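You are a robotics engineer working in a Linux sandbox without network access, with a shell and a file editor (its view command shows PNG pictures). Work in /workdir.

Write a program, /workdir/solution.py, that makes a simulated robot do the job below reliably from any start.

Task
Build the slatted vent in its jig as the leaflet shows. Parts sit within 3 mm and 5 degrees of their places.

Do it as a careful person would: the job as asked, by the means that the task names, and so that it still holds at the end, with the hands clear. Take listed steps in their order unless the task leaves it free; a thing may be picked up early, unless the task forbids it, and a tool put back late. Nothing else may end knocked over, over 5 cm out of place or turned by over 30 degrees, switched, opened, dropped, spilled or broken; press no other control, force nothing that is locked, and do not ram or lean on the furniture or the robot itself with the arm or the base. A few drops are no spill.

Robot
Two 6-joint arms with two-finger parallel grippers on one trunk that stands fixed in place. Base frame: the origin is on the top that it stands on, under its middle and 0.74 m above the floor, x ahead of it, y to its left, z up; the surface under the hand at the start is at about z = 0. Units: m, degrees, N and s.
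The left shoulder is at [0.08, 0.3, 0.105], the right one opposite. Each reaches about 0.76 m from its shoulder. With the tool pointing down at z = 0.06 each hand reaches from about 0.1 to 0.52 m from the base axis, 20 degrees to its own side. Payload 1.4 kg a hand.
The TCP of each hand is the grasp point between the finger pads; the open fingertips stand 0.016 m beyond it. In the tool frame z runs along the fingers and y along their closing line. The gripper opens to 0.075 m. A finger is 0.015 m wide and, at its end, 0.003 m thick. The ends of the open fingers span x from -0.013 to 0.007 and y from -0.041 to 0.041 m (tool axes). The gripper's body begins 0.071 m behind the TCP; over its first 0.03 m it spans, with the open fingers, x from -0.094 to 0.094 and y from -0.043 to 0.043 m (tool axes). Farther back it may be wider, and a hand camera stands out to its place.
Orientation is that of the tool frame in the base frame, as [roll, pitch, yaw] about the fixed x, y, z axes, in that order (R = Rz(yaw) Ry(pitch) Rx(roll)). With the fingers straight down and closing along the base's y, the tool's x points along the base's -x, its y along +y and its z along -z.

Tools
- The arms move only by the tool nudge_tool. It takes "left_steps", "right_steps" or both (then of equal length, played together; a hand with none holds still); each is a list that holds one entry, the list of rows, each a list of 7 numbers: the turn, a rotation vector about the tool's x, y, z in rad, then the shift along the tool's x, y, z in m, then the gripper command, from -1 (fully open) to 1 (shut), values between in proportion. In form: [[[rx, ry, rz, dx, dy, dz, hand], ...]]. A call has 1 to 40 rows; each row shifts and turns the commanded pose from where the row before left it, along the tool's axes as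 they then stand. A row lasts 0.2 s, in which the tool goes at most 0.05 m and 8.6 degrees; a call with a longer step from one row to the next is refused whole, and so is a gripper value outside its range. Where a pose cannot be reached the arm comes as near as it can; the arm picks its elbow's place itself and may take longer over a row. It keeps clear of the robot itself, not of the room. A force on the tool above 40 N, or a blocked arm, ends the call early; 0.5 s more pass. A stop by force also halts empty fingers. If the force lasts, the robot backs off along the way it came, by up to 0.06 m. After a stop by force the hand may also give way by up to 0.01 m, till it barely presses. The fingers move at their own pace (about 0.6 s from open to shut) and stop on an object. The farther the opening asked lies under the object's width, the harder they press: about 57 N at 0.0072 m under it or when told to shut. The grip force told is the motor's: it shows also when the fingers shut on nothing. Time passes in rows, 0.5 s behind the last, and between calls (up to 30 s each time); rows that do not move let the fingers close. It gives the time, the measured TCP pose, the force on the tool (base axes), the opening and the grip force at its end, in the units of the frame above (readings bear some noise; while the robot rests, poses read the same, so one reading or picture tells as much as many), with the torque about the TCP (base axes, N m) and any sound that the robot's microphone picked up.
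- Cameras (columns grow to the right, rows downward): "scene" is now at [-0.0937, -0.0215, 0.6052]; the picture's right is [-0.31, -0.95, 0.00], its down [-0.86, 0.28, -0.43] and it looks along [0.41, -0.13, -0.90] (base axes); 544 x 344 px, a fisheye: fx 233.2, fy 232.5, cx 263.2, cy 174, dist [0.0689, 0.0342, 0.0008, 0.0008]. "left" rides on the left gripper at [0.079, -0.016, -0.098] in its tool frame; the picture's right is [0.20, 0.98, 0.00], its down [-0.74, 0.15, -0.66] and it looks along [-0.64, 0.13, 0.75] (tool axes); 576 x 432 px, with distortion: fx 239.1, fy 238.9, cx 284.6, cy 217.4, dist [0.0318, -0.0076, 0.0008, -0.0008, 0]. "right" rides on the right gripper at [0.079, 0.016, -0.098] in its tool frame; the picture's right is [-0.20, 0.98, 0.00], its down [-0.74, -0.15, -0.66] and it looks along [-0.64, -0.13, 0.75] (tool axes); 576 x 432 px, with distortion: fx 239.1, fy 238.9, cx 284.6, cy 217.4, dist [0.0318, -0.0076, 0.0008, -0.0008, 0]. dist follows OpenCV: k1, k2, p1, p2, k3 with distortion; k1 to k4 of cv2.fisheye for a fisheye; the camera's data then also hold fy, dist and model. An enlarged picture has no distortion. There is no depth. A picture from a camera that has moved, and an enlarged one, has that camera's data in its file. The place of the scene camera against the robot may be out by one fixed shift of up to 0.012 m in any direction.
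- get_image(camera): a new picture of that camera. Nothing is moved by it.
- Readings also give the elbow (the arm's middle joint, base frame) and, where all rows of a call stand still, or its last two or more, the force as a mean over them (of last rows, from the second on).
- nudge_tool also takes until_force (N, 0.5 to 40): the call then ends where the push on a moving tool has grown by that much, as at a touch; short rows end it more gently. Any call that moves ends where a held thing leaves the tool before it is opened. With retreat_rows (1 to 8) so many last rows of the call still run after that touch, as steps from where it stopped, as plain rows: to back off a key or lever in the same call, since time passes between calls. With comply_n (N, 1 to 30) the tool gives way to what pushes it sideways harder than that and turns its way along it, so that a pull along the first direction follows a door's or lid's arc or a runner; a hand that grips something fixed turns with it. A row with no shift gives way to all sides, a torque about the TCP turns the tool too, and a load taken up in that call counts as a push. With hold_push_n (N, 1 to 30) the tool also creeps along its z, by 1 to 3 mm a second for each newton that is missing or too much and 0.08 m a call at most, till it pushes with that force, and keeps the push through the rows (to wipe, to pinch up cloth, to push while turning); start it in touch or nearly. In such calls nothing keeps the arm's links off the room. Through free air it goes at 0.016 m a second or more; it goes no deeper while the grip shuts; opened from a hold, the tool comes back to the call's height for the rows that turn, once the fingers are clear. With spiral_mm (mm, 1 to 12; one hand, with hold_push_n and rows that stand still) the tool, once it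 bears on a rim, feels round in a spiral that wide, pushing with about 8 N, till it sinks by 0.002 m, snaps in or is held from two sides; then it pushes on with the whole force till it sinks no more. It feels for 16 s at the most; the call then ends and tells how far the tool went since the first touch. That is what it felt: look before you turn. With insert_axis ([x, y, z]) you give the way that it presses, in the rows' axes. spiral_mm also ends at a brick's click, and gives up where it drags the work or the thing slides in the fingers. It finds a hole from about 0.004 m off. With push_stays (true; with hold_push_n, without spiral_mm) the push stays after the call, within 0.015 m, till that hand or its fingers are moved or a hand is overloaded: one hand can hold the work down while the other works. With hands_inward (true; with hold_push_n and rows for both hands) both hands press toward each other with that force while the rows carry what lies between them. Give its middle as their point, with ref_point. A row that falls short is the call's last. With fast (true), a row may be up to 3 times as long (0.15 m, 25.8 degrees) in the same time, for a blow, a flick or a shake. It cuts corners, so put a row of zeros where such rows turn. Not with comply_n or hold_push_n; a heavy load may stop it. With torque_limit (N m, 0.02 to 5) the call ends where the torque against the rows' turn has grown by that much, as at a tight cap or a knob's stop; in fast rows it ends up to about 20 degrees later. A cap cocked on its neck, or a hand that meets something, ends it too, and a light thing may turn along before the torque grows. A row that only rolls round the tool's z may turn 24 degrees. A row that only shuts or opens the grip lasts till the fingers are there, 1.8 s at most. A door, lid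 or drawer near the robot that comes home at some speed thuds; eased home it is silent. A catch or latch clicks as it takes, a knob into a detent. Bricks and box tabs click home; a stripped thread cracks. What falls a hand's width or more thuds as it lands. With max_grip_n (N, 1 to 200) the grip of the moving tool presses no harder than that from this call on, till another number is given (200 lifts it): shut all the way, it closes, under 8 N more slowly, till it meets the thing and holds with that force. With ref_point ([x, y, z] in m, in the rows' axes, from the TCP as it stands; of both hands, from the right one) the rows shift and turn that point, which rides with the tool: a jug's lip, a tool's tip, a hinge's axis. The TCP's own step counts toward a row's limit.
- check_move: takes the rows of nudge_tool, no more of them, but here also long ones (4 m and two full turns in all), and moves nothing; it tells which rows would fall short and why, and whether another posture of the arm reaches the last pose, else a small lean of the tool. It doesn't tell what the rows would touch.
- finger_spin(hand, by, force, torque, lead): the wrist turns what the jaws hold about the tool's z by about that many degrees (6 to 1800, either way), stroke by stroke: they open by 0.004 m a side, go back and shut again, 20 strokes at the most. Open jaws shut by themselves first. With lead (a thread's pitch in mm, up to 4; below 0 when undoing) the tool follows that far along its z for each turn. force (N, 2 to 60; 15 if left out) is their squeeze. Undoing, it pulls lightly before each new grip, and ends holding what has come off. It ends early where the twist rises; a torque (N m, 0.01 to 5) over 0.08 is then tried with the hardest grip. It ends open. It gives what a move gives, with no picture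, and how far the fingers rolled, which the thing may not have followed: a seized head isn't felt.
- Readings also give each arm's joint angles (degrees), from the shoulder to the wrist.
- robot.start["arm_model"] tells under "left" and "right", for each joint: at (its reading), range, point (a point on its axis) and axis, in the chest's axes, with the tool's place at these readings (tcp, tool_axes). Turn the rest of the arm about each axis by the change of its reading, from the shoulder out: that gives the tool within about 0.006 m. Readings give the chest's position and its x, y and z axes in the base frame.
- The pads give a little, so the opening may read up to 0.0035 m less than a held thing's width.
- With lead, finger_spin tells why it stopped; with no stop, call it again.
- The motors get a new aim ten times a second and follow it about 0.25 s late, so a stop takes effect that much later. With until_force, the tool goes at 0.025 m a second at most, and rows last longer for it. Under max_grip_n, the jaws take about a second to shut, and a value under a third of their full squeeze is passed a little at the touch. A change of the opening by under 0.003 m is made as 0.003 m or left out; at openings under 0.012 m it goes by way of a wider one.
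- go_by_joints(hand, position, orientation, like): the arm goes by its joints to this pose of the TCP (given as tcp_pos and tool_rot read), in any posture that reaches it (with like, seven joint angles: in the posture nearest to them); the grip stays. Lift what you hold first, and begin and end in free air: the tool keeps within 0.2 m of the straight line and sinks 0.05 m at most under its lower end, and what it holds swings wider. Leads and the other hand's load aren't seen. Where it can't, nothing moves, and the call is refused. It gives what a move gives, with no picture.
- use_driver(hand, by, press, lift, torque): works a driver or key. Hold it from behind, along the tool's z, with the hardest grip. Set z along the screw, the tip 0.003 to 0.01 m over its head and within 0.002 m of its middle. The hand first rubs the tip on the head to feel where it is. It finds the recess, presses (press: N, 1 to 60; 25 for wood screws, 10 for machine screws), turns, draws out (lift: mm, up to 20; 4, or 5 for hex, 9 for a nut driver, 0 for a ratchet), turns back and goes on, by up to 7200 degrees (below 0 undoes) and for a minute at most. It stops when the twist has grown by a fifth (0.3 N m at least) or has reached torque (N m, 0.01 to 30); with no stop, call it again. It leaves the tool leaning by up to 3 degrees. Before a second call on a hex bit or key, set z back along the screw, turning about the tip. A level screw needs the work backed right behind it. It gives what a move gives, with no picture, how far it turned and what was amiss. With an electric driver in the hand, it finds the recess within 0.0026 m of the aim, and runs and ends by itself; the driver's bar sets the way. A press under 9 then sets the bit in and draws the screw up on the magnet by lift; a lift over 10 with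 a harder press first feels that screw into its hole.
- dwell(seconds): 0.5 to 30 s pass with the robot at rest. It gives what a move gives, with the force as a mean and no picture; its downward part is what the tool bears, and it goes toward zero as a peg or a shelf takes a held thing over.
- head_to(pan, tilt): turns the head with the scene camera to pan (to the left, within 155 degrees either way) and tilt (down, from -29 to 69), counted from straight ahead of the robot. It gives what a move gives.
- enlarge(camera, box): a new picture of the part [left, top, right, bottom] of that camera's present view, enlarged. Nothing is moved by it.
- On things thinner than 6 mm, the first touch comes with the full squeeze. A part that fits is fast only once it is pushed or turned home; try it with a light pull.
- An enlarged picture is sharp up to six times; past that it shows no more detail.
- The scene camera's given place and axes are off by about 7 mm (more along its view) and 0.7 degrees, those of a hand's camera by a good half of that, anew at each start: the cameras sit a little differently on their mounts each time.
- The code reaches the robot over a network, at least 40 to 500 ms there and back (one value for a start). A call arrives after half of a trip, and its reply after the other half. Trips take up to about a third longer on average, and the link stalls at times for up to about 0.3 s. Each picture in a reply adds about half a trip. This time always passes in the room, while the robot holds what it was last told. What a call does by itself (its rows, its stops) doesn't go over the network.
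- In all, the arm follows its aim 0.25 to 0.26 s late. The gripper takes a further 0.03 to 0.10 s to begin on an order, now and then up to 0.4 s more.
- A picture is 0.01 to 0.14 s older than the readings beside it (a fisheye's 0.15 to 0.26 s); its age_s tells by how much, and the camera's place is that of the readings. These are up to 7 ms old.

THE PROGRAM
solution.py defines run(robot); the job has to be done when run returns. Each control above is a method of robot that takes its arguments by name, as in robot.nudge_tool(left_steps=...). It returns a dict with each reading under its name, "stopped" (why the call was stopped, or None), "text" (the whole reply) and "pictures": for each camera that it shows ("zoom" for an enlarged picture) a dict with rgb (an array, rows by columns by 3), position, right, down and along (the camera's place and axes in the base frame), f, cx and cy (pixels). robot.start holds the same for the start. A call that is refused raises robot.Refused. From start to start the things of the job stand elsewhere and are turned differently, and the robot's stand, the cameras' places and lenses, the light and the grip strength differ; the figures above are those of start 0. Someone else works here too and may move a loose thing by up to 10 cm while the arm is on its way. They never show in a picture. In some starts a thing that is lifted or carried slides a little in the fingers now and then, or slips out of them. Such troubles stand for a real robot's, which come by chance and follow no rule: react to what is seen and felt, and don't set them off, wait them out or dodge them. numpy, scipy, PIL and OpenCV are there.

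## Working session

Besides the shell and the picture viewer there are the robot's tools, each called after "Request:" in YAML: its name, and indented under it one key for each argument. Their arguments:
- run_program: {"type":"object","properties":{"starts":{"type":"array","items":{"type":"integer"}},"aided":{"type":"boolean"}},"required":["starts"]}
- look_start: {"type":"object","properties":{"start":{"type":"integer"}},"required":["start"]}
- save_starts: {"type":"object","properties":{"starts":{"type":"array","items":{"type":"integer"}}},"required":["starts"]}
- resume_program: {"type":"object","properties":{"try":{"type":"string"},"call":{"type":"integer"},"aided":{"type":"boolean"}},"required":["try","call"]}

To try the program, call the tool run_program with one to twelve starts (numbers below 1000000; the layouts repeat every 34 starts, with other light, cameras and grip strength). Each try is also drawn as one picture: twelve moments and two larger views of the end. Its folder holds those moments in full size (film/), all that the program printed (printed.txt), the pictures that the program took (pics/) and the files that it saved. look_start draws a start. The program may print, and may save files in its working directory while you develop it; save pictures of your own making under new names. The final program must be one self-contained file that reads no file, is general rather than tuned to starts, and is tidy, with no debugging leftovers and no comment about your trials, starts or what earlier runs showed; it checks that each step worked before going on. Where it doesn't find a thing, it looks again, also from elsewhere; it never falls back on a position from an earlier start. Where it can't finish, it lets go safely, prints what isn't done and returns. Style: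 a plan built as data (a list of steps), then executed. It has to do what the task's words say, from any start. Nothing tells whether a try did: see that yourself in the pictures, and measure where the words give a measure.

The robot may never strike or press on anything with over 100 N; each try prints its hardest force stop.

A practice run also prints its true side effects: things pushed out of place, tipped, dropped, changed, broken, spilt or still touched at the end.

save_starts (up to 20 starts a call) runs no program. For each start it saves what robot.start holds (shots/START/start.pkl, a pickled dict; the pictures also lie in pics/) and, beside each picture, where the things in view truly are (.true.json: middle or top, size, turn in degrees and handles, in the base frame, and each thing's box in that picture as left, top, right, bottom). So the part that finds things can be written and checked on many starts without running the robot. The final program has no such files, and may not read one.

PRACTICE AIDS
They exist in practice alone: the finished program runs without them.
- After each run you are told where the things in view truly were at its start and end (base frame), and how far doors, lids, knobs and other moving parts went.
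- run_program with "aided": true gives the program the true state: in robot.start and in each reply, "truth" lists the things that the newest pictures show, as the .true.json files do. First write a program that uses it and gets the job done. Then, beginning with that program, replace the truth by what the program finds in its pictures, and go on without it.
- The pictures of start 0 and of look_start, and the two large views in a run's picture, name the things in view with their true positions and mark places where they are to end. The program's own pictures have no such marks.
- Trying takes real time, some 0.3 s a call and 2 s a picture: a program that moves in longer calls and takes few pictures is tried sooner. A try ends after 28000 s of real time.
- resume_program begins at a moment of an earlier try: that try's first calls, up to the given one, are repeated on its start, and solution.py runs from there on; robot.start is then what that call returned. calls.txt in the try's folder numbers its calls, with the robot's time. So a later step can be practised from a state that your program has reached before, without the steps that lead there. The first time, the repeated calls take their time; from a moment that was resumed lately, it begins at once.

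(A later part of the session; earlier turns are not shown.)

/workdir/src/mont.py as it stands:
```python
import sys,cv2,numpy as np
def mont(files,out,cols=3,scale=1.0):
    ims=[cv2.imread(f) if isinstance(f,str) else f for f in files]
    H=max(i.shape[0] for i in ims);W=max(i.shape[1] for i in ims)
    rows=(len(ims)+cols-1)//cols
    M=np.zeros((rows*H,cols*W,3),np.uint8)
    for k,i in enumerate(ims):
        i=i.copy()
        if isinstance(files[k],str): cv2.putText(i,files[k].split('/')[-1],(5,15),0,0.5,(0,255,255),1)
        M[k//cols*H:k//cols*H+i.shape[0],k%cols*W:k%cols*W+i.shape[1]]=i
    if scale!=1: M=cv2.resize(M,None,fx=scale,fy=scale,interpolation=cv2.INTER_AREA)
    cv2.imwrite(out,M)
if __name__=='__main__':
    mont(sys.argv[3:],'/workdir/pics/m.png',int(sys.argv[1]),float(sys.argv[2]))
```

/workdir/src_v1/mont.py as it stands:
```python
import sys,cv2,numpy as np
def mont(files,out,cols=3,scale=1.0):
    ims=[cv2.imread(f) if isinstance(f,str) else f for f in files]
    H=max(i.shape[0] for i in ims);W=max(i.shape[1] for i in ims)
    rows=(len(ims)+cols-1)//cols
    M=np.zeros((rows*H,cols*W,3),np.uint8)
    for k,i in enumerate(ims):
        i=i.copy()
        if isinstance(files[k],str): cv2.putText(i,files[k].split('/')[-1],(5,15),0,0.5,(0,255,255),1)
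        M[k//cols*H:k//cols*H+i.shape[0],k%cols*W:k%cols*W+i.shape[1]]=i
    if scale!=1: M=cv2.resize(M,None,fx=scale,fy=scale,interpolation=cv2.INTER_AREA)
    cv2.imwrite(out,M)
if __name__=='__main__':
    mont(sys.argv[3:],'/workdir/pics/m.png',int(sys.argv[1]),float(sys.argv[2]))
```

```bash
cd /workdir && cat src/g_plan.py src/h_bench.py src/i_grip.py
```

```text
# ---------------------------------------------------------------- the plan

# A step seats one part; its figures are in the jig's axes, in mm and degrees.
#   home     the part's place
#   way_out  leads from there to where the part first meets its guides
#   way_in   shifts and tilts from home: where the part is set on, and how it is then worked in
#   nestle   the side to which it is held while it goes home, so as to leave room for later parts
#   anchors  points on earlier parts that take it
Step = namedtuple("Step", "name kind home way_out way_in nestle anchors")
LEVEL = (0, 0, 0)


def step(name, kind, place, facing, way_out, anchors=(), way_in=None, nestle=(0, 0, 0)):
    poses = [inv(facing) @ step_pose(np.r_[np.array(shift) * MM, np.array(tilt) * DEG]) @ facing
             for shift, tilt in way_in or [(way_out, LEVEL)]]
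    return Step(name, kind, pose(np.array(place) * MM) @ facing, np.array(way_out) * MM, poses, np.array(nestle) * MM,
                [(host, np.array(point) * MM) for host, point in anchors])


ALONG, ACROSS, SLANT = rot("z", -90), pose(), rot("x", 45)
SIDES = {"near": -1, "far": 1}
ENDS = {"left": 1, "right": -1}
UP_THE_SLANT = unit((0, -1, 1))
CORNER_FIRST = [((0, -2.5, 10.4), (-1.5, -4, 0)), ((-4, 2, 6), (-1.5, -4, 0)), ((-1.5, 1.5, -2), LEVEL)]
DOWN_THE_SLANT = [(UP_THE_SLANT * SLAT_SLIDE, LEVEL), (UP_THE_SLANT * (SLAT_SLIDE - 12), LEVEL)]


def on_jambs(y):
    return [(f"{side} jamb", (sign * JAMB_X, y, FRAME_TOP)) for side, sign in SIDES.items()]


def on_dowels(sides, ends):
    return [(f"{side} {end} dowel", (SIDES[side] * JAMB_X, ENDS[end] * DOWEL_Y, FRAME_TOP + 11))
            for side in sides for end in ends]


PLAN = (
    [step(kind.name, kind, (sign * JAMB_X, 0, 35), ALONG, (0, 0, JIG_TOP - GROOVE_FLOOR), way_in=CORNER_FIRST)
     for kind, sign in ((NEAR_JAMB, -1), (FAR_JAMB, 1))]
    + [step(f"{end} end board", BOARD, (0, sign * BOARD_Y, 35), ACROSS, (0, 0, 46), on_jambs(sign * BOARD_Y))
       for end, sign in ENDS.items()]
    + [step(f"slat {k + 1}", SLAT, (0, mouth + 19.7, 38.3), SLANT, UP_THE_SLANT * SLAT_SLIDE, on_jambs(mouth),
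            way_in=DOWN_THE_SLANT) for k, mouth in enumerate(SLAT_MOUTHS)]
    + [step(f"{side} {end} dowel", DOWEL, (x * JAMB_X, y * DOWEL_Y, FRAME_TOP + 19 - DOWEL_SLIDE), ACROSS,
            (0, 0, DOWEL_SLIDE), [(f"{side} jamb", (x * JAMB_X, y * DOWEL_Y, FRAME_TOP))])
       for end, y in ENDS.items() for side, x in SIDES.items()]
    + [step(f"{side} long facing", LONG_FACING, (sign * JAMB_X, 0, FRAME_TOP + 6), ALONG, (0, 0, 38 - DOWEL_SLIDE),
            on_dowels([side], ENDS), nestle=(sign * 2, 0, 0)) for side, sign in SIDES.items()]
    + [step(f"{end} short facing", SHORT_FACING, (0, sign * DOWEL_Y, FRAME_TOP + 6), ACROSS, (0, 0, 32 - DOWEL_SLIDE),
            on_dowels(SIDES, [end]), nestle=(0, sign * 1.2, 0)) for end, sign in ENDS.items()])
STEPS = {entry.name: entry for entry in PLAN}


# ---------------------------------------------------------------- what is known of the bench

class Bench:
    """The fixtures, the loose and the seated parts, and the looks that keep their poses true."""

    SURVEY_STRIPS = (-0.52, -0.18, 0.1, 0.4)

    def __init__(self, robot, arms):
        self.robot, self.arms = robot, arms
        self.fixtures = [Body("stand", shape, pose(), exact=False) for shape in STAND]
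        self.loose, self.seated = [], {}
        self.jig = self.scene = self.lens = None
        self.has_changed = False

    def things(self):
        return self.fixtures + self.loose + list(self.seated.values())

    def bodies(self):
        return self.things() + [body for arm in self.arms for body in arm.bodies + [arm.held] if body]

    def seat(self, step):
        """Where the step's part belongs, given how the parts that take it have come to lie."""
        home = self.jig.T @ step.home
        if not step.anchors:
            return home
        planned = np.array([apply(self.jig.T, point) for _, point in step.anchors])
        actual = np.array([apply(self.seated[host].world @ inv(STEPS[host].home), point) for host, point in step.anchors])
        (a, b), (c, d) = (planned[-1] - planned[0])[:2], (actual[-1] - actual[0])[:2]
        twist = rot("z", np.arctan2(a * d - b * c, a * c + b * d) / DEG)
        return pose(actual.mean(0) * (1, 1, 0)) @ twist @ pose(-planned.mean(0) * (1, 1, 0)) @ home

    def way_out(self, step):
        return self.jig.T[:3, :3] @ step.way_out

    # -- with the scene camera

    def aim_head(self):
        self.robot.head_to(pan=0, tilt=57)
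        self.robot.dwell(seconds=0.5)
        self.lens = self.robot.get_image(camera="scene")["pictures"]["scene"]
        self.scene = Frame(camera_pose(self.lens), cov=spread((6, 6, 8), 0.8))

    def zoom(self, points):
        """An enlarged scene view that holds the given points."""
        pixels = project(self.lens, apply(inv(self.scene.T), points))
        low, high = np.clip([pixels.min(0), pixels.max(0)], 0, self.lens["rgb"].shape[1::-1])
        picture = self.robot.enlarge(camera="scene", box=[int(edge) for edge in (*low, *high)])
        return View(picture["pictures"]["zoom"], self.scene)

    def survey(self):
        """Looks over the whole bench for every fixture and part whose place is not known."""
        survey = Survey([self.zoom(box((0.12, 0.6), (y - 0.19, y + 0.19), (0, 0.05))) for y in self.SURVEY_STRIPS])
        if self.jig is None:
            self._find_jig(survey)
        survey.keep_to_bench(self.jig)
        self.has_changed = False
        self.loose = [part for part in self.loose if part.parent or self._still_there(survey, part)]
        self._find_parts(survey, [kind for kind in KIT if all(kind is not holder.kind for holder in HOLDERS)])
        for holder in HOLDERS:
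            self._find_holder(survey, holder)
        self._find_parts(survey, KIT)

    def missing(self, kind):
        return kind.count - sum(getattr(body, "kind", None) is kind for body in self.bodies())

    def _still_there(self, survey, part):
        others = [thing for thing in self.things() if thing is not part]
        fit = Fit(survey.views, [part], self.bodies(), [part]).run((6, 4))
        fit.undo()
        return fit.support()[0] > 0.36 and survey.fills(part, others)

    def _find_jig(self, survey):
        found = survey.find_fixture("jig", JIG, [], camera=self.scene)
        if found is None:
            raise Setback("the jig is not to be seen")
        self.jig, self.scene.cov = found[0], spread(0.3, 0.03)
        survey.keep_to_bench(self.jig)
        found += [Body("shelf", shape, pose(), self.jig, exact=False) for shape in SHELVES]
        self.fixtures += [body for body in found + [survey.find_leaflet(self.jig)] if body]

    def _find_holder(self, survey, holder):
        if all(fixture.name != holder.name for fixture in self.fixtures):
            found = survey.find_fixture(holder.name, holder.shape, self.things(), holder) or []
            for part in found[1:]:
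                part.cov = spread((0.4, 0.3, 0.05), (0.8, 0.8 if part.kind is DOWEL else 0.05, 0.2))
            self.fixtures += found[:1]
            self.loose += found[1:]

    def _find_parts(self, survey, kinds):
        for kind in kinds:
            while self.missing(kind) > 0:
                part = survey.find_part(kind, self.things())
                if part is None:
                    break
                part.cov = on_a_top(part.T, 1.5, 0.6, 0.05)
                self.loose.append(part)

    # -- with a hand's camera

    def look(self, arm, near=None):
        """Fits the hand's pose, what it holds and the things round it; the scene camera helps at the points `near`."""
        views = [arm.view()]
        bodies = self.bodies()
        eye = arm.camera.world[:3, 3]
        watched = [thing for thing in self.things() if thing.exact
                   and np.linalg.norm(thing.corners() - eye, axis=1).min() < 0.4]
        doubt = np.sqrt(np.trace(arm.tool.cov[:3, :3])) / 0.12 + np.sqrt(np.trace(arm.tool.cov[3:, 3:]))
        reach = int(np.clip(2.5 * doubt * views[0].lens["f"], 12, 50))
        Fit(views, watched, bodies, [arm.tool]).run((reach, 6), search=True)
        if near is not None:
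            views.append(self.zoom((near[:, None] + box(both(0.03), both(0.04), both(0.01))).reshape(-1, 3)))
        held = [arm.held] if arm.held else []
        if held:
            self._follow_load(arm.held, views, bodies)
        movable = [thing for thing in watched if thing is not self.jig] + held + [self.scene] * (len(views) - 1)
        fit = Fit(views, watched + held, bodies, [arm.tool] + movable).run((5, 3))
        arm.tool.cov = fit.cov_of(arm.tool)
        arm.learn()
        for part in self.loose:
            support, count = fit.support(part)
            self.has_changed |= part.parent is None and count >= 40 and support < 0.3
        return fit

    @staticmethod
    def _follow_load(part, views, bodies):
        """Fits a held part in the fingers, where it may have slid."""
        steady = Fit(views, [part], bodies, [part]).run((5,))
        T, cov, evidence = part.T.copy(), part.cov, steady.evidence()
        steady.undo()
        part.cov = cov + spread_from(pose(-FINGERTIP) @ part.T, spread((5, 0, 5), (0, 4, 0)))
        slid = Fit(views, [part], bodies, [part]).run((24, 8, 5), search=True)
        part.cov = cov
        if slid.evidence() < evidence + 0.1 * abs(evidence) + 3:
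            part.T = T

    def watch_load(self, arm, near=None):
        """Looks, and makes sure that the part is still in the fingers."""
        if arm.opening < thickness(arm.held.kind) - 4 * MM:
            raise Setback(f"the {arm.held.name} has slipped out")
        return self.look(arm, near)

    def take(self, arm, part):
        """Notes that the fingers have closed on the part, which puts it midway between their pads."""
        self.loose.remove(part)
        part.attach(arm.tool, spread((1.0, 0.3, 0.7), (0.4, 0.6, 0.3)))
        normal = part.T[:3, 1]
        square = pose(FINGERTIP) @ pose(rotation=turn(np.cross(normal, (0, np.sign(normal[1]), 0)))) @ pose(-FINGERTIP)
        part.T = square @ part.T
        part.T[1, 3] = 0
        arm.held = part

    def check_seated(self, arm, step):
        """Fits a part that has been let go in its seat, and tells how far it still stands out."""
        part, home, axis = self.seated[step.name], self.seat(step), unit(self.way_out(step))
        home = min((home @ twin for twin in step.kind.twins), key=lambda T: apart(T, part.T)[1])
        released = (part.T[:3, 3] - home[:3, 3]) @ axis
        guesses = [part.T] + [shifted(home, axis * out) for out in np.arange(0, max(released, 0) + 4 * MM, 4 * MM)]
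        part.T, part.cov = home, spread(0.7, 0.5)
        seen = self.look(arm, part.corners())
        scores = []
        for T in guesses:
            part.T = T
            Fit(seen.views, [part], seen.bodies, [part]).run((5, 3))
            scores.append((Fit(seen.views, seen.watched, seen.bodies, []).run((3,)).evidence(), part.T))
        part.T, part.cov = max(scores, key=lambda entry: entry[0])[1], spread(0.3, 0.15)
        return (part.T[:3, 3] - home[:3, 3]) @ axis


# ---------------------------------------------------------------- choosing grips and ways

# A hold is the tool's pose in the part's frame. A stand is how that hold is taken or given up at one place:
# which of the part's equal turns is used, the hand's tilt and opening, and how far short of home it lets go.
Stand = namedtuple("Stand", "cost twin tilt opening short")
Move = namedtuple("Move", "cost arm part hold take give spot")
LIFT = 0.075
LEANS = (0, 10, -10, 20, -20, 30, 40, 50)
TILTS = (0, 4, -4, 8, -8, 12, -12)


def thickness(kind):
    return 2 * kind.shape.high[1]


def upright_twins(kind):
    return [twin for twin in kind.twins if twin[2, 2] > 0.9]


def holds(kind):
    """The ways to hold an upright part by its faces, with a cost for each, the plainest first."""
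    found = []
    headings = (0,) if len(upright_twins(kind)) > 1 else (0, 180)
    for offset, lean, heading in itertools.product(kind.grip_offsets, LEANS, headings):
        height = kind.shape.high[2] - (kind.grip_depth - 5.6 * abs(np.sin(lean * DEG))) * MM
        hold = pointing_down((offset * MM, 0, height), heading, lean) @ pose(-FINGERTIP)
        found.append((abs(offset) / 25 + abs(lean) / 20, hold))
    return sorted(found, key=lambda entry: entry[0])


def tilted(tool, degrees):
    """The tool, tipped to one side about its fingertips."""
    return tool @ pose(FINGERTIP) @ rot("x", degrees) @ pose(-FINGERTIP)


def reach_cost(arm, tool):
    room = room_of(arm.joints_for(tool)) / DEG
    return np.inf if room < 2.5 else max(0.0, 10 - room) / 5


def clearance_cost(clearance):
    return np.inf if clearance < 0 else max(0.0, 1 - clearance / (4 * MM))


def lifted(arm, tool, height, opening, obstacles):
    """Readings that hold the tool that much higher, or None. Where it must, the hand leans outward."""
    least = min(room_of(arm.joints_for(tool)), 6 * DEG) - DEG
    for share in (0, 0.2, 0.4, 0.6, 0.8, 1):
        straight = arm.joints_for(shifted(tool, (0, 0, (1 - share) * height)))
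        joints = arm.raised(straight, share * height)
        if room_of(straight) >= least and arm.clearance(joints, opening, obstacles) >= 0:
            return joints
    return None


class Planner:
    """Chooses the part, the hand and the grip for a step, and the ways through the air."""

    TUCKED = np.array([0, -10, 85, 82, 0, 0]) * DEG

    def __init__(self, bench):
        self.bench = bench

    def obstacles(self, without=None):
        return Obstacles([thing for thing in self.bench.things() if thing is not without])

    def stand_at(self, arm, kind, T, hold, obstacles, budget, tilts=TILTS):
        """The best way to take this hold of a part that stands free at T (or to leave it there), or None."""
        options = []
        for twin, tilt in itertools.product(upright_twins(kind), tilts):
            cost = abs(tilt) / 4 + reach_cost(arm, tilted(T @ twin @ hold, tilt))
            options.append(Stand(cost, twin, tilt, None, 0))
        best = None
        for stand in sorted(options, key=lambda entry: entry.cost):
            if stand.cost >= budget:
                break
            tool = tilted(T @ stand.twin @ hold, stand.tilt)
            joints = arm.joints_for(tool)
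            for spare, extra in ((20 * MM, 0), (13 * MM, 0.3)):
                opening = thickness(kind) + spare
                cost = stand.cost + extra + clearance_cost(
                    min(arm.clearance(arm.raised(joints, height), opening, obstacles) for height in (0, 0.015, 0.03)))
                if cost < budget and lifted(arm, tool, LIFT, opening, obstacles) is not None:
                    best, budget = stand._replace(cost=cost, opening=opening), cost
        return best

    def stand_in_seat(self, arm, step, hold, obstacles, budget):
        """The best way to bring the step's part to its seat in this hold, or None."""
        home, way_out = self.bench.seat(step), self.bench.way_out(step)
        opening = max(thickness(step.kind) + 10 * MM, 14 * MM)
        best = None
        for twin in upright_twins(step.kind):
            tool = home @ twin @ hold
            entry = home @ step.way_in[0] @ twin @ hold
            reach = max(reach_cost(arm, tool), reach_cost(arm, shifted(entry, (0, 0, 0.01))))
            for short in np.arange(0, 0.6 * np.linalg.norm(way_out), 2 * MM):
                if reach + short / 0.01 >= budget:
                    break
                joints = arm.joints_for(shifted(tool, unit(way_out) * short))
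                cost = reach + short / 0.01 + clearance_cost(arm.clearance(joints, opening, obstacles) + MM)
                if cost < budget and lifted(arm, entry, LIFT / 2, opening, obstacles) is not None:
                    best, budget = Stand(cost, twin, 0, opening, short), cost
        return best

    def straight_move(self, step, parts, busy):
        """The best move that takes one of the parts straight to the step's seat, or None."""
        obstacles, best, budget = self.obstacles(), None, 9.0
        for (base, hold), arm in itertools.product(holds(step.kind), self.bench.arms):
            base += 0.4 * (arm is not busy)
            give = base < budget and self.stand_in_seat(arm, step, hold, obstacles, budget - base)
            for part in parts if give else []:
                take = self.stand_at(arm, step.kind, part.world, hold, obstacles, budget - base - give.cost,
                                     TILTS if part.parent is None else (0,))
                if take:
                    budget = base + give.cost + take.cost
                    best = Move(budget, arm, part, hold, take, give, None)
        return best

    def spots(self, part):
        """Poses for the part on the bench or on the empty middle of the jig, the nearest first."""
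        jig, found = self.bench.jig.T, []
        on_jig = [jig @ pose((0, 0, JIG_TOP * MM))]
        on_bench = [pose((x, jig[1, 3] + y, 0)) for x in np.arange(0.13, 0.52, 0.025) for y in np.arange(-0.5, 0.55, 0.05)]
        arms = [Body("arm", LINK_SHAPES[0], pose(base)) for base in ARM_BASE.values()]
        around = Obstacles([thing for thing in self.bench.things() if thing is not part] + arms)
        for place, yaw in itertools.product(on_jig + on_bench, range(0, 360, 15)):
            T = place @ pose((0, 0, -part.shape.low[2])) @ rot("z", yaw)
            level = apply(T, part.shape.points[::6] * (1, 1, 0) + (0, 0, part.shape.low[2]))
            level[:, 2] += 0.016 if place is on_jig[0] else 0.003
            if around.distances(level, floor=False).min() > 0.015:
                found.append((np.linalg.norm(T[:2, 3] - (jig[:2, 3] + part.world[:2, 3]) / 2), T))
        return sorted(found, key=lambda entry: entry[0])

    def first_leg(self, step, parts, budget):
        """The best move that sets a part down where a second grip can take it to the seat, or None."""
        kind, arms, best = step.kind, self.bench.arms, None
        obstacles = self.obstacles()
        seconds = [(base + give.cost, arm, hold) for (base, hold), arm in itertools.product(holds(kind)[:16], arms)
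                   for give in [self.stand_in_seat(arm, step, hold, obstacles, 3)] if give]
        seconds = sorted(seconds, key=lambda entry: entry[0])[:3]
        for part in parts:
            firsts = [(base + take.cost, arm, hold, take) for (base, hold), arm in itertools.product(holds(kind), arms)
                      for take in [self.stand_at(arm, kind, part.world, hold, obstacles, 6 - base)] if take]
            firsts = sorted(firsts, key=lambda entry: entry[0])[:4]
            rest = self.obstacles(without=part)
            for distance, T in self.spots(part) if firsts and seconds else []:
                for (first, arm, hold, take), (second, other, next_hold) in itertools.product(firsts, seconds):
                    cost = 0.3 * first + second + 3 * distance + 0.3 * (arm is not other)
                    if cost < budget and reach_cost(other, T @ next_hold) < np.inf:
                        give = self.stand_at(arm, kind, T, hold, rest, budget - cost, (0,))
                        again = give and self.stand_at(other, kind, T, next_hold, rest, budget - cost - give.cost, (0,))
                        if again:
                            budget = cost + give.cost + again.cost
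                            best = Move(budget, arm, part, hold, take, give, T)
        return best

    def route(self, arm, goal):
        """Readings that lead clear of everything to the goal."""
        other = [body for each in self.bench.arms if each is not arm for body in each.bodies]
        obstacles = Obstacles(self.bench.things() + other)
        load = apply(arm.held.T, arm.held.shape.points[::5]) if arm.held else None

        def clearance(joints):
            gap = arm.clearance(joints, arm.opening, obstacles)
            if load is not None:
                points = apply(arm.pose_at(joints), load)
                own = [Body("link", shape, T) for shape, T in zip(LINK_SHAPES[:2], link_poses(arm.hand, joints))]
                gap = min(gap, obstacles.distances(points).min() - 3 * MM, Obstacles(own).distances(points).min() - 5 * MM)
            return gap

        def tucked(joints, share):
            return joints + share * (self.TUCKED - joints) * [0, 1, 1, 1, 1, 0]

        ends = [arm.joints, goal]
        needs = [(arm.pose_at(joints)[:3, 3], clearance(joints)) for joints in ends]
        best = (-np.inf, None)
        for first, last in sorted(itertools.product((0, 0.15, 0.35, 0.6, 1), repeat=2), key=sum):
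            path = [arm.joints, tucked(arm.joints, first), tucked(goal, last), goal]
            worst = 0.0
            for a, b in zip(path, path[1:]):
                for joints in np.linspace(a, b, int(np.abs(b - a).max() / (2.5 * DEG)) + 2)[1:]:
                    place = arm.pose_at(joints)[:3, 3]
                    need = min(0.015, *(gap - 2 * MM + 0.2 * np.linalg.norm(place - end) for end, gap in needs))
                    worst = min(worst, clearance(joints) - need)
                    if worst < best[0]:
                        break
            if worst > best[0]:
                best = (worst, path[1:])
            if worst == 0:
                break
        if best[0] < -8 * MM:
            raise Setback(f"the {arm.hand} arm has no clear way")
        return best[1]
```

```bash
cd /workdir && cat src/j_do.py src/debug.py; cat src/dev.py
```

```text
# ---------------------------------------------------------------- working a held part into its seat

def underside(part):
    """The lowest corners of a held part, in the tool's frame."""
    shape = part.shape
    return apply(part.T, shape.corners[shape.corners[:, 2] < shape.low[2] + 0.1 * MM])


class Seating:
    """Brings the part that an arm holds from above its seat down into it."""

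    GAP = 7 * MM
    PUSHES = ((2, None), (5, None), (6, "shift"), (8, "wiggle"), (6, "shift"), (10, "wiggle"), (9, "shift"), (12, "wiggle"))

    def __init__(self, bench, arm, step, stand):
        self.bench, self.arm, self.step, self.stand, self.part = bench, arm, step, stand, arm.held
        way_out = bench.way_out(step)
        self.axis, self.slide = unit(way_out), np.linalg.norm(way_out)

    def tool(self, way=pose()):
        return self.bench.seat(self.step) @ way @ self.stand.twin @ inv(self.part.T)

    def tool_out(self, out, aside=0):
        return shifted(self.tool(), self.axis * out + aside)

    def entry(self):
        return self.tool(self.step.way_in[0])

    def look(self):
        self.bench.watch_load(self.arm, apply(self.entry(), underside(self.part)))

    def still_out(self):
        corners = underside(self.part)
        return (apply(self.arm.tool.T, corners) - apply(self.tool(), corners))[:, 2].max() / self.axis[2]

    def has_entered(self):
        return self.still_out() < self.slide - 2.2 * MM

    def wiggle(self, size):
        arm = self.arm
        arm.wiggle(arm.landing(self.tool_out(self.still_out()), underside(self.part), arm.SHOULDER | arm.FINE)[0], size)

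    def enter(self):
        """Sets the part on the mouth of its guides and works it in; tells whether it has entered."""
        arm = self.arm
        arm.go([arm.raised(arm.joints_for(self.entry()), self.GAP)], pace=0.01)
        arm.settle(arm.landing(self.entry(), underside(self.part), arm.SHOULDER | arm.FINE)[0], arm.FINE)
        shoulder = arm.aim(self.look, self.entry, lambda: underside(self.part), self.step.kind.play * MM / 2)
        arm.lower(shoulder + 7 * MM / arm.lever(arm.joints))
        if len(self.step.way_in) > 1:
            arm.follow([arm.joints_for(self.tool(way)) for way in self.step.way_in[1:]], pace=0.002)
        self.look()
        for size in (0.7, 1.3):
            if not self.has_entered():
                self.wiggle(size)
                arm.lower(arm.joints[1] + 2 * MM / arm.lever(arm.joints))
                self.look()
        return self.has_entered()

    def push_home(self):
        """Pushes the part home. Where one end hangs, it eases off and shifts the part towards the other."""
        arm, short = self.arm, self.stand.short
        for count, (push, remedy) in enumerate(self.PUSHES):
            aside = self.bench.jig.T[:3, :3] @ self.step.nestle
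            if remedy == "shift":
                along = self.part.world[:3, 0]
                aside += 2.5 * MM * along * (-np.sign(along[2]) if abs(along[2]) > 0.6 * DEG else (-1) ** (count // 2))
                arm.relax()
                arm.follow(arm.line(shifted(arm.tool.T, aside + 0.7 * MM * self.axis)), pace=0.002)
            arm.follow(arm.line(self.tool_out(short - push * MM, aside)), pace=0.005)
            if remedy == "wiggle":
                self.wiggle(0.7)
            self.look()
            if self.still_out() < 1.2 * short + 2.5 * MM:
                return True
        return False

    def back_out(self):
        self.arm.follow(self.arm.line(self.tool_out(self.slide + 3 * MM)), pace=0.004)

    def run(self):
        for _ in range(6):
            if self.enter() and self.push_home():
                return
            self.back_out()
        raise Setback(f"the {self.step.name} does not go in")


# ---------------------------------------------------------------- doing the job

class Builder:
    """Carries out the steps of the plan."""

    def __init__(self, robot):
        self.arms = [Arm(robot, hand) for hand in HANDS]
        self.bench = Bench(robot, self.arms)
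        self.planner = Planner(self.bench)
        self.busy = None

    def prepare(self):
        for arm in self.arms:
            arm.calibrate_camera()
            arm.go([arm.raised(arm.joints, 0.1), arm.parked])
            arm.fall_in_step()
        self.bench.aim_head()
        self.bench.survey()

    # -- getting about

    def travel(self, arm, goal):
        if goal is None:
            raise Setback(f"the {arm.hand} arm has no room above its goal")
        arm.go(self.planner.route(arm, goal), pace=0.03 if arm.held else 0.04)

    def park(self):
        if self.busy:
            self.travel(self.busy, self.busy.parked)
            self.busy = None

    def call_on(self, arm):
        """Makes way for this arm; the first time, it takes its bearings over the jig."""
        if arm is not self.busy:
            self.park()
        self.busy = arm
        if not arm.has_bearings:
            side = np.sign(ARM_BASE[arm.hand][1])
            for x, y, z, heading in ((0, 0.1, 0.17, -20), (0.02, 0.04, 0.12, -70)):
                place = apply(self.bench.jig.T, (x, side * y, z))
                self.travel(arm, arm.joints_for(pointing_down(place, side * heading, 18)))
                self.bench.look(arm)
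            arm.has_bearings = True

    # -- taking a part

    def pick(self, move):
        arm, part, take = move.arm, move.part, move.take
        part.T = part.T @ take.twin
        depth = part.kind.grip_depth * MM

        def tool():
            return tilted(part.world @ move.hold, take.tilt)

        def look():
            support, count = self.bench.look(arm).support(part)
            if support < 0.3 or count < 8:
                self.bench.loose.remove(part)
                raise Setback(f"the {part.name} is not where it was")
            if self.bench.has_changed:
                raise Setback("a part has been moved")

        self.call_on(arm)
        arm.asked_opening = take.opening
        self.travel(arm, lifted(arm, tool(), LIFT, take.opening, self.planner.obstacles()))
        look()
        arm.go([arm.raised(arm.joints_for(tool()), depth + 0.012)])
        tips = FINGERTIP + box(both(0.015), both(take.opening / 2), [0])
        shoulder = arm.aim(look, tool, lambda: tips, 1.5 * MM)
        for _ in range(3):
            arm.lower(shoulder)
            look()
            shoulder = arm.landing(tool(), tips, arm.SHOULDER)[0][1]
            if (shoulder - arm.joints[1]) * arm.lever(arm.joints) < 1.5 * MM:
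                break
        arm.set_opening(0)
        if not -4 * MM < arm.opening - thickness(part.kind) < 2.5 * MM:
            raise Setback(f"the fingers did not close on the {part.name}")
        self.bench.take(arm, part)
        self.bench.watch_load(arm)
        obstacles, start = self.planner.obstacles(), arm.tool.T.copy()
        rise = [lifted(arm, start, height, arm.opening, obstacles) for height in (0.008, 0.016, 0.03, 0.05, LIFT)]
        arm.follow([joints for joints in rise if joints is not None], pace=0.012)
        self.bench.watch_load(arm)

    # -- giving it up

    def let_go(self, arm, opening, back):
        """Opens the fingers without strain in the arm, and tells where they will be clear of the part."""
        part = arm.held
        arm.relax()
        arm.set_opening(opening)
        arm.held = None
        part.attach(None, spread(1, 1))
        return shifted(arm.tool.T, back * (part.kind.grip_depth + 8) * MM)

    def withdraw(self, arm, tool):
        obstacles = self.planner.obstacles()
        rise = lifted(arm, tool, 0.015, arm.opening, obstacles)
        first = arm.line(tool) if room_of(arm.joints_for(tool)) > DEG else []
        arm.follow(first + [arm.raised(arm.joints, 0.04) if rise is None else rise], pace=0.008)

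    def set_down(self, move):
        arm, part = move.arm, move.part

        def tool():
            return move.spot @ move.give.twin @ inv(part.T)

        self.travel(arm, lifted(arm, tool(), LIFT / 2, arm.opening, self.planner.obstacles()))
        self.bench.watch_load(arm)
        arm.go([arm.raised(arm.joints_for(tool()), Seating.GAP)], pace=0.01)
        self.bench.watch_load(arm)
        arm.lower(arm.landing(shifted(tool(), (0, 0, -3 * MM)), underside(part), arm.SHOULDER)[0][1])
        self.bench.watch_load(arm)
        clear = self.let_go(arm, move.give.opening, np.array([0, 0, 1]))
        part.T = move.spot @ move.give.twin
        part.cov = on_a_top(part.T, 4, 1.5, 0.05)
        self.bench.loose.append(part)
        self.withdraw(arm, clear)
        self.bench.look(arm)
        part.cov = on_a_top(part.T, 1.5, 0.6, 0.05)

    def insert(self, step, move):
        arm, part, bench = move.arm, move.part, self.bench
        seating = Seating(bench, arm, step, move.give)
        self.travel(arm, lifted(arm, seating.entry(), LIFT / 2, arm.opening, self.planner.obstacles()))
        bench.watch_load(arm)
        seating.run()
        clear = self.let_go(arm, move.give.opening, seating.axis)
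        bench.seated[step.name] = part
        self.withdraw(arm, clear)
        bench.check_seated(arm, step)

    def advance(self, step):
        """Brings a part to the step's seat, or to a spot from where it can be brought there."""
        if self.bench.has_changed or self.bench.missing(step.kind):
            self.park()
            self.bench.survey()
        parts = [part for part in self.bench.loose if part.kind is step.kind]
        move = self.planner.straight_move(step, parts, self.busy)
        if move is None or move.cost > 4:
            move = self.planner.first_leg(step, parts, move.cost - 2 if move else 9) or move
        if move is None:
            raise Setback(f"no hand can bring the {step.name} to its place")
        self.pick(move)
        if move.spot is None:
            self.insert(step, move)
        else:
            self.set_down(move)

    def recover(self):
        """After a setback, frees the hand and looks over the bench again."""
        arm = self.busy
        if arm:
            if arm.held and arm.opening > thickness(arm.held.kind) - 4 * MM:
                raise Setback("stuck with a part in the hand")
            arm.held = None
            if arm.asked_opening == 0:
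                arm.set_opening(arm.opening + 12 * MM)
            if arm.tool.T[2, 3] < 0.1:
                self.withdraw(arm, shifted(arm.tool.T, (0, 0, 0.04)))
            self.park()
            if not arm.in_step:
                arm.fall_in_step()
        self.bench.survey()

    def do(self, step):
        for _ in range(4):
            try:
                self.advance(step)
            except Setback as setback:
                print(f"{step.name}: {setback}")
                self.recover()
            if step.name in self.bench.seated:
                return
        raise Setback(f"the {step.name} could not be seated")


def run(robot):
    builder = Builder(robot)
    builder.prepare()
    for step in PLAN:
        builder.do(step)
    builder.park()
# ---- development only: logging, overlays, checkpoints
import json,pickle,time,os,traceback,io
np.set_printoptions(precision=2,suppress=True,linewidth=220)
RESUME=None; STOP=None; PICS=True; VERB=False
#CONFIG
class Proxy:
    def __init__(s,r): s.r=r; s.start=r.start; s.n=0; s.pics=0; s.truth=[]; s.clock=0; s.last=None
    def __getattr__(s,k):
        def f(**kw):
            s.n+=1; s.pics+=k in('get_image','enlarge'); rep=getattr(s.r,k)(**kw); s.clock=rep.get('clock',s.clock); s.last=rep
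            if rep.get('truth') and rep.get('pictures'): s.truth=rep['truth']
            if rep.get('stopped'): log('STOPPED',rep['stopped'])
            snd=[l for l in rep.get('text','').splitlines() if 'sound' in l.lower() or 'heard' in l.lower()]
            if snd: log('SOUND',snd)
            return rep
        return f
_T0=time.time(); _P=None; _L=None; _depth=0
def log(*a):
    global _L
    if _L is None: _L=open('log.txt','w')
    print('%4d %5.0f'%(_P.n if _P else 0,_P.clock if _P else 0),' '*_depth+' '.join(str(x) for x in a),file=_L,flush=True)
def s6(d): return '[%5.1f %5.1f %5.1f|%5.2f %5.2f %5.2f]'%(*(d[:3]*1e3),*(d[3:]/DEG))
def registry():
    g=globals(); R={k:v for k,v in g.items() if isinstance(v,(type,Shape,Kind,Holder))}
    for k in KIT: R['shape '+k.name]=k.shape
    for h in (RACK,BLOCK): R['shape '+h.name]=h.shape
    for nm,L in (('SH',SHELVES),('ST',STAND),('LK',LINK_SHAPES),('FL',FINGERS['left']),('FR',FINGERS['right'])):
        for i,v in enumerate(L): R[nm+str(i)]=v
    R['robot']=_P; return R
def save(b,name):
    ids={id(v):k for k,v in registry().items()}
    class P(pickle.Pickler):
        def persistent_id(s,o): return ids.get(id(o))
    P(open(name,'wb')).dump(b)
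def load(name):
    R=registry()
    class U(pickle.Unpickler):
        def persistent_load(s,k): return R[k]
    return U(open(name,'rb')).load()
def draw(fit,view,label=''):
    im=np.clip(view.rgb,0,255).astype(np.uint8)[:,:,::-1].copy()
    for e in fit.edges:
        if e.view is not view: continue
        px=project(view.lens,apply(inv(view.camera.world)@e.body.world,e.points)); s=e.support()
        for p,q in zip(px,s): cv2.circle(im,tuple(int(v) for v in np.rint(p*16)),10,(0,255,0) if q>0.3 else (0,0,255),-1,cv2.LINE_AA,4)
    cv2.putText(im,label,(5,15),0,0.5,(0,255,255),1)
    return im
def wrap(cls,name,before=None,after=None,indent=0):
    if not hasattr(cls,name): return
    f=getattr(cls,name)
    def g(self,*a,**k):
        global _depth
        c=before(self,*a,**k) if before else None
        _depth+=indent
        try: r=f(self,*a,**k)
        except Setback as e:
            if not getattr(e,'told',0): log('SETBACK',e); e.told=1
            raise
        finally: _depth-=indent
        if after: after(self,c,r,*a,**k)
        return r
    setattr(cls,name,g)
_B=None; _STEP=None
def to_true(bench):
    y0=min((.05,0,-.05,-.1),key=lambda y:abs(y-bench.jig.T[1,3])); return pose((.312,y0,0))@inv(bench.jig.T)
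def truth_of(bench,part):
    c=(to_true(bench)@part.world)[:3,3]
    ts=[t for t in _P.truth if part.name in t['name'] and 'centre' in t]
    if not ts: return ''
    t=min(ts,key=lambda t:np.linalg.norm(t['centre']-c)); return 'est-true %s y%s t%s'%(((c-t['centre'])*1e3).round(1),t.get('yaw'),t.get('tilt'))
def after_look(bench,c,fit,arm,*a,**k):
    m='look %s inn %s sup %.2f/%d'%(arm.hand[0],s6(step_between(c,arm.tool.T)),*fit.support())
    if arm.held:
        m+=' held %.2f/%d %s'%(*fit.support(arm.held),s6(step_between(_HOLD,arm.held.T)) if _HOLD is not None else '')
        if _STEP is not None and _STEP.kind is arm.held.kind:
            h=bench.seat(_STEP); tw=min(arm.held.kind.twins,key=lambda t:apart(h@t,arm.held.world)[1]); W=arm.held.world@inv(tw)
            if apart(h,W)[0]<0.12: m+=' seat '+s6(np.r_[W[:3,3]-h[:3,3],turn_of(W@inv(h))])
        m+=' '+truth_of(bench,arm.held)
    elif _PART is not None and _PART in fit.watched:
        m+=' part %.2f/%d %s %s'%(*fit.support(_PART),s6(step_between(_HOLD,inv(arm.tool.T)@_PART.world)) if _PART in bench.loose else '',truth_of(bench,_PART))
    low=[(p.name,)+tuple(np.round(fit.support(p),2)) for p in bench.loose if fit.support(p)[1]>=40 and fit.support(p)[0]<0.38 and p.parent is None]
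    log(m); json.dump(_P.truth,open('lk/%04d.json'%_P.n,'w'),default=list)
    if low: log('LOW',[(a,float(b),int(c)) for a,b,c in low])
    if PICS:
        os.makedirs('ov',exist_ok=True)
        for i,v in enumerate(fit.views): cv2.imwrite('ov/%04d_%d.jpg'%(_P.n,i),draw(fit,v,str(_P.n)),[1,88])
_HOLD=None; _PART=None
def before_pick(b,m):
    global _HOLD,_PART
    _HOLD=inv(m.hold); _PART=m.part
    log('PICK',m.part.name,m.arm.hand,'at',(m.part.world[:3,3]*1e3).round(),'cost %.1f lean %.0f off %.0f tilt %s open %.0f short %.0f'%(m.cost,np.degrees(np.arcsin(np.clip(m.hold[0,2],-1,1))),(m.hold@pose(FINGERTIP))[0,3]*1e3,m.take.tilt,m.take.opening*1e3,m.give.short*1e3),'spot' if m.spot is not None else '')
def before_do(b,st):
    global _STEP
    _STEP=st; save(b,'state_%d.pkl'%_P.n); log('==== STEP',st.name,'real %.0fs'%(time.time()-_T0))
def force(arm): return 'F%s'%np.round(_P.last[arm.hand+'_force'])
def after_follow(c,part):
    d=step_between(c,part.T)
    if np.abs(d[:3]).max()>2e-3 or np.abs(d[3:]).max()>1.5*DEG: log('SLID',s6(d))
_ff=Bench._follow_load
def _fl(part,views,bodies):
    c=part.T.copy(); _ff(part,views,bodies); after_follow(c,part)
Bench._follow_load=staticmethod(_fl)
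def after_view(a,c,v):
    st=_P.start; m=inv(a._pose_in(st))@camera_pose(st['pictures'][a.hand])
    T=camera_pose(v.lens)@inv(m); R=tool_pose(a.hand,a.joints); d=np.r_[T[:3,3]-R[:3,3],step_between(R,T)[3:]]
    if np.abs(d[3:]).max()>0.17*DEG: log('DRIFT',s6(d))
wrap(Arm,'view',None,after_view)
def before_look(b,arm,*a,**k):
    os.makedirs('lk',exist_ok=True); save((b,arm,a,_P.pics,_STEP and _STEP.name),'lk/%04d.pkl'%(_P.n+1)); return arm.tool.T.copy()
wrap(Bench,'look',before_look,after_look)
for nm in ('enter','push_home','back_out'): wrap(Seating,nm,(lambda nm:lambda b,*a,**k:log(nm.upper()))(nm))
wrap(Builder,'pick',before_pick,indent=1)
wrap(Builder,'do',before_do)
for nm in ('insert','set_down','let_go','press','rake','recover','hand_over','inspect'): wrap(Builder,nm,(lambda nm:lambda b,*a,**k:log(nm.upper()))(nm),indent=1)
wrap(Arm,'go',None,lambda s,c,r,path,**k:log('go',s.hand[0],'n',len(path),'miss',(s.joints-path[-1])/DEG))
wrap(Arm,'settle',lambda s,j,*a:(j-s.joints)*s.FINE/DEG,lambda s,c,r,j,f,*a:a or log('settle',c,'left',(j-s.joints)*s.FINE/DEG))
wrap(Arm,'follow',None,lambda s,c,r,path,**k:log('follow miss',(s.joints-path[-1])/DEG,force(s)))
wrap(Arm,'lower',lambda s,q,**k:s.joints.copy(),lambda s,c,r,q,**k:log('lower %.1f mm, short %.1f'%((q-c[1])*s.lever(s.joints)*1e3,(q-s.joints[1])*s.lever(s.joints)*1e3),'others',(s.joints-c)/DEG,force(s)))
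wrap(Arm,'send',None,lambda s,c,r,cmds:VERB and log('    send',len(cmds),'cmd-read',(s.command+s.sag-s.joints)/DEG,'read',s.joints/DEG))
wrap(Arm,'wiggle',None,lambda s,c,r,j,z:log('wiggle',z,force(s)))
wrap(Arm,'set_opening',None,lambda s,c,r,o:log('opening %.1f -> %.1f'%(o*1e3,s.opening*1e3),force(s)))
wrap(Arm,'calibrate_camera',lambda s:s.camera.T.copy(),lambda s,c,r:log('mount',c[:3,3]*1e3,s6(step_between(c,s.camera.T))))
def after_survey(b,c,r,*a,**k):
    miss={k.name:b.missing(k) for k in KIT if b.missing(k)}
    log('SURVEY missing',miss,'jig',b.jig.T[:2,3]*1e3)
    save((b,_SURVEY.views),'survey_%d.pkl'%_P.n)
_si=Survey.__init__
def _sn(s,v):
    global _SURVEY
    _SURVEY=s; _si(s,v)
Survey.__init__=_sn
wrap(Bench,'survey',None,after_survey)
wrap(Bench,'check_seated',None,lambda b,c,r,arm,st:(p:=b.seated[st.name]) and log('SEATED',st.name,'out %.1f'%(r*1e3),truth_of(b,p),s6(np.r_[(inv(b.jig.T)@p.T)[:3,3]-st.home[:3,3],min((turn_of(inv(b.jig.T)@p.T@t@inv(st.home)) for t in p.kind.twins),key=np.linalg.norm)])))
_run=run
def run(robot):
    global _P,Builder,PLAN
    _P=Proxy(robot)
    if STOP: PLAN=PLAN[:[s.name for s in PLAN].index(STOP)+1]
    if RESUME:
        b=load(RESUME); _P.n=int(RESUME.split('_')[-1][:-4]); b.prepare=lambda:b.__dict__.pop('prepare'); cls=Builder; Builder=lambda r:b
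        globals()['BuilderClass']=cls
    try: _run(_P)
    except Exception as e:
        log(traceback.format_exc()); print('FAILED',_STEP and _STEP.name,repr(e))
    log('END real %.0fs'%(time.time()-_T0))
import glob,pickle,json,sys,time,os
for f in sorted(glob.glob('/workdir/src/[a-z]_*.py')):
    exec(compile(open(f).read(),f,'exec'),globals())
sys.path.insert(0,'/workdir/src')
from mont import mont
np.set_printoptions(precision=2,suppress=True,linewidth=200)
def draw(fit,view,scale=1,label=''):
    im=np.clip(view.rgb,0,255).astype(np.uint8)[:,:,::-1].copy()
    if scale!=1: im=cv2.resize(im,None,fx=scale,fy=scale,interpolation=cv2.INTER_CUBIC)
    for e in fit.edges:
        if e.view is not view: continue
        px=project(view.lens,apply(inv(view.camera.world)@e.body.world,e.points)); s=e.support()
        for p,q in zip(px,s):
            cv2.circle(im,tuple(np.rint(((p+0.5)*scale-0.5)*16).astype(int)),16,(0,255,0) if q>0.3 else (0,0,255),-1,cv2.LINE_AA,4)
    cv2.putText(im,label,(5,15),0,0.5,(0,255,255),1)
    return im
def s6(d): return '[%6.2f %6.2f %6.2f | %5.2f %5.2f %5.2f]'%(*(d[:3]*1e3),*(d[3:]/DEG))
def rectify(view,T,xs,ys,ppm=8):
    X,Y=np.meshgrid(np.arange(xs[0],xs[1],1/ppm),np.arange(ys[1],ys[0],-1/ppm))
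    P=np.stack([X,Y,0*X],-1)*MM
    px=project(view.lens,apply(inv(view.camera.world)@T,P))
    im=(np.clip(sample(view.rgb,px),0,255)*view.inside(px)[...,None]).astype(np.uint8)[:,:,::-1].copy()
    for x in range(int(np.ceil(xs[0])),int(xs[1])):
        u=int((x-xs[0])*ppm); cv2.line(im,(u,0),(u,10 if x%5==0 else 4),(255,255,255),1)
        if x%10==0: cv2.putText(im,str(x),(u-10,24),0,0.4,(255,255,255),1)
    for y in range(int(np.ceil(ys[0])),int(ys[1])):
        v=int((ys[1]-y)*ppm); cv2.line(im,(0,v),(10 if y%5==0 else 4,v),(255,255,255),1)
        if y%10==0: cv2.putText(im,str(y),(12,v+4),0,0.4,(255,255,255),1)
    return im
from PIL import Image
def picture(png):
    d=json.load(open(png[:-4]+'.json')); d={k:(np.array(v) if isinstance(v,list) else v) for k,v in d.items()}
    d['rgb']=np.array(Image.open(png).convert('RGB')); return d
def run_pics(run):
    return [f for f in sorted(glob.glob(glob.glob(f'/workdir/runs/{run}')[0]+'/pics/*.png'),key=lambda f:int(os.path.basename(f).split('_')[0])) if not os.path.basename(f).startswith('000')]
class Replay:
    """serves a run's pictures in order from the k-th on"""
    def __init__(s,run,k=0): s.files=run_pics(run); s.k=k; s.start=None
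    def _next(s):
        f=s.files[s.k]; s.k+=1; return {'pictures':{os.path.basename(f)[:-4].split('_')[1]:picture(f)}}
    def get_image(s,**k): return s._next()
    def enlarge(s,**k): return s._next()
    def head_to(s,**k): pass
    def dwell(s,**k): pass
def registry(robot):
    g=globals(); R={k:v for k,v in g.items() if isinstance(v,(type,Shape,Kind,Holder))}
    for k in KIT: R['shape '+k.name]=k.shape
    for h in (RACK,BLOCK): R['shape '+h.name]=h.shape
    for nm,L in (('SH',SHELVES),('ST',STAND),('LK',LINK_SHAPES),('FL',FINGERS['left']),('FR',FINGERS['right'])):
        for i,v in enumerate(L): R[nm+str(i)]=v
    R['robot']=robot; return R
def load(name,robot=None):
    R=registry(robot)
    class U(pickle.Unpickler):
        def persistent_load(s,k): return R[k]
    return U(open(name,'rb')).load()
def pic_index(run,call):
    """index in run_pics of the picture of that call"""
    n=[int(l.split()[0]) for l in open(glob.glob(f'/workdir/runs/{run}')[0]+'/calls.txt') if l.split()[-1] in('get_image','enlarge')]
    return n.index(call)
def wire(im,view,shape,T,col=(0,255,255),scale=1):
    for s in shape.solids:
        for a,b,*_ in s.edges:
            p=view.pixels_of(apply(T,np.array([a,b])))
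            cv2.line(im,*[tuple(np.rint(((q+.5)*scale-.5)*16).astype(int).tolist()) for q in p],col,1,cv2.LINE_AA,4)
```

```bash
cd /workdir && cat lg2; ./lg2 018_start0 "STEP near left dowel" 90; ls runs/018_start0 | head -50
```

```text
#!/bin/bash
# lg2 RUN pattern lines: very compact log
./lg "$1" "$2" ${3:-60} 230 | grep -v "^[0-9]* [0-9]* settle" | sed 's/look \(.\) inn \[[^]]*\] sup [0-9./]* /\1 /; s/others \[[^]]*\]//; s/n [0-9] miss \[[^]]*\]//; s/miss \[[^]]*\]//; s/^\([0-9]*\) [0-9]* /\1 /'
431 ==== STEP near left dowel real 812s
431 PICK dowel right at [463. -62. 22.] cost 1.5 lean -20 off 0 tilt 0 open 28 short 2 
432 go r 
433 r part 0.51/25 [-1.9 -1.9 -72.7|-0.09 0.28 -0.41] est-true [0.1 0.1 0. ] y-90.0 t0
434 go r 
435 r part 0.37/48 [-1.6 -3.4 -24.5|-2.89 -1.10 0.16] est-true [-0.1 0.1 0. ] y-90.0 t0
437 r part 0.39/48 [2.0 -6.8 -24.6|-3.97 -1.14 0.13] est-true [-0.1 0.2 0. ] y-90.0 t0
438 lower 25.0 mm, short 1.3  F[-4. -1. 1.]
439 r part 0.40/48 [0.1 -1.2 -1.1|-1.09 -0.14 0.21] est-true [-0.2 0.1 0. ] y-90.0 t0
440 opening 0.0 -> 6.5 F[-4. -2. 1.]
441 r held 0.40/16 [0.9 0.3 -1.3|0.04 -0.31 -0.00] est-true [0.2 -0.7 -0.2] y-90.0 t0
442 follow  F[1. 0. -0.]
443 SLID [12.2 0.1 0.2|0.04 -6.12 0.00]
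443 r held 0.21/16 [13.2 0.3 -0.9|0.15 -6.49 0.00] est-true [0.3 -12.3 -0. ] y-90.0 t0
443 INSERT
444 go r 
445 r held 0.17/14 [13.3 0.0 -0.7|0.24 -6.43 0.01] seat [1.7 0.7 58.8|0.04 0.13 0.06] est-true [8.6 -9.2 -2.2] y-45.0 t6
445 ENTER
446 go r 
449 r held 0.15/38 [12.3 0.1 -0.2|0.44 -6.91 0.02] seat [-0.9 -0.8 29.1|0.19 -0.70 0.07] est-true [7.5 -7.7 -0.9] y-45.0 t6
452 r held 0.15/40 [12.5 -0.0 -1.7|0.36 -7.45 0.01] seat [0.2 -1.6 28.4|0.17 -0.71 0.19] est-true [7.6 -8.5 -2.6] y-45.0 t7
455 r held 0.17/39 [12.1 0.4 -1.0|0.62 -7.70 0.03] seat [0.7 0.7 30.2|0.79 -1.01 0.09] est-true [8.2 -8.1 -1.8] y-45.0 t7
458 r held 0.18/40 [12.2 0.5 -2.1|0.57 -7.92 0.02] seat [0.8 1.1 30.2|1.05 -0.74 -0.02] est-true [8.3 -7.7 -3.8] y-45.0 t8
461 r held 0.15/41 [13.1 0.2 -3.0|0.56 -7.63 0.02] seat [0.1 -1.8 29.1|0.84 -0.16 0.14] est-true [8.6 -8.7 -4.9] y-45.0 t8
464 r held 0.20/41 [13.0 0.5 -1.9|0.81 -7.65 0.04] seat [0.3 1.7 29.9|1.18 -0.91 -0.13] est-true [8.9 -8.2 -3.1] y-45.0 t7
465 lower 15.1 mm, short -0.8  F[-4. -5. 1.]
467 r held 0.25/26 [15.1 0.4 -1.3|0.77 -7.43 0.04] seat [0.4 0.8 15.2|-0.05 0.58 -0.16] est-true [10.3 -9.3 -2.8] y-45.0 t7
467 PUSH_HOME
468 follow  F[-2. -3. -2.]
470 r held 0.42/10 [12.8 0.4 -1.8|0.80 -7.69 0.04] seat [-0.4 4.5 -1.2|0.00 -0.47 -0.07] est-true [8.7 -8.1 -3.2] y-45.0 t7
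470 LET_GO
472 opening 18.1 -> 18.4 F[-0. -2. -1.]
473 follow  F[-0. -2. -1.]
475 r part 0.25/77 est-true [9.8 -12.9 17.3] y-46.0 t0
475 SEATED near left dowel out -1.4 est-true [9.2 -10.3 16.6] y-46.0 t0 [-0.6 3.1 -1.4|0.18 -0.43 -0.05]
475 ==== STEP far left dowel real 865s
475 PICK dowel left at [463. -24. 22.] cost 1.9 lean 30 off 0 tilt 0 open 28 short 0 
477 go r 
479 go l 
480 l part 0.29/46 [-0.6 -3.9 -76.7|-2.24 2.32 -0.13] est-true [1. -0.6 0.1] y-90.0 t0
480 SETBACK the dowel is not where it was
480 RECOVER
482 go l 
486 SURVEY missing {'dowel': 1} jig [309.19 11.45]
490 SURVEY missing {'dowel': 1} jig [309.19 11.45]
490 PICK dowel right at [463. -101. 22.] cost 2.4 lean 40 off 0 tilt 0 open 28 short 0 
491 go r 
492 r part 0.52/46 [-5.1 0.1 -76.1|0.18 0.63 -0.16] est-true [0.6 -76.9 0. ] y-90.0 t0
493 go r 
494 r part 0.47/22 [-5.1 2.6 -21.3|0.51 2.57 0.27] est-true [0.6 -76.6 0.1] y-90.0 t0
496 r part 0.45/23 [-6.6 0.1 -21.9|0.38 2.84 -0.15] est-true [0.5 -76.5 0.1] y-90.0 t0
498 r part 0.48/20 [-5.0 -0.9 -21.0|0.38 2.50 -0.14] est-true [0.4 -76.3 0.1] y-90.0 t0
499 lower 20.7 mm, short 1.1  F[-1. -0. 0.]
500 r part 0.00/0 [-0.4 -1.4 -1.2|0.15 -0.10 -0.22] est-true [0.5 -76.1 0.1] y-90.0 t0
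500 SETBACK the dowel is not where it was
500 RECOVER
501 follow  F[-1. -1. -2.]
502 go r 
506 SURVEY missing {'dowel': 2} jig [309.19 11.45]
510 SURVEY missing {'dowel': 2} jig [309.19 11.45]
510 PICK dowel right at [463. -138. 22.] cost 2.4 lean 40 off 0 tilt 0 open 28 short 0 
511 go r 
512 r part 0.46/45 [-3.1 0.4 -72.2|0.20 -0.38 -0.15] est-true [0.2 -114.2 0. ] y-90.0 t0
513 go r 
514 r part 0.39/24 [-6.6 -1.1 -24.0|-0.43 3.32 -0.05] est-true [0.6 -114.2 0. ] y-90.0 t0
515 lower 23.8 mm, short -1.8  F[-3. -2. 1.]
516 r part 0.50/6 [-0.8 -0.3 2.9|0.03 -0.46 0.14] est-true [0.6 -114.4 0. ] y-90.0 t0
516 SETBACK the dowel is not where it was
516 RECOVER
517 follow  F[-3. -1. -3.]
518 go r 
522 SURVEY missing {'dowel': 3} jig [309.19 11.45]
526 SURVEY missing {'dowel': 3} jig [309.19 11.45]
526 RECOVER
530 SURVEY missing {'dowel': 3} jig [309.19 11.45]
530 SETBACK the far left dowel could not be seated
530 Traceback (most recent call last):
File "solution.py", line 1932, in run
try: _run(_P)
~~~~^^^^
File "solution.py", line 1787, in run
calls.txt
film
film.png
lk
log.txt
ov
pics
printed.txt
solution.py
state_139.pkl
state_174.pkl
state_220.pkl
state_23.pkl
state_256.pkl
state_290.pkl
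state_324.pkl
state_366.pkl
state_398.pkl
state_431.pkl
state_475.pkl
state_96.pkl
survey_23.pkl
survey_486.pkl
survey_490.pkl
survey_506.pkl
survey_510.pkl
survey_522.pkl
survey_526.pkl
survey_530.pkl
```

```bash
cd /workdir && python3 src/mont.py 3 0.9 runs/018_start0/ov/{0439,0441,0443,0455,0480,0500}_0.jpg
```

```text
(no output)
```

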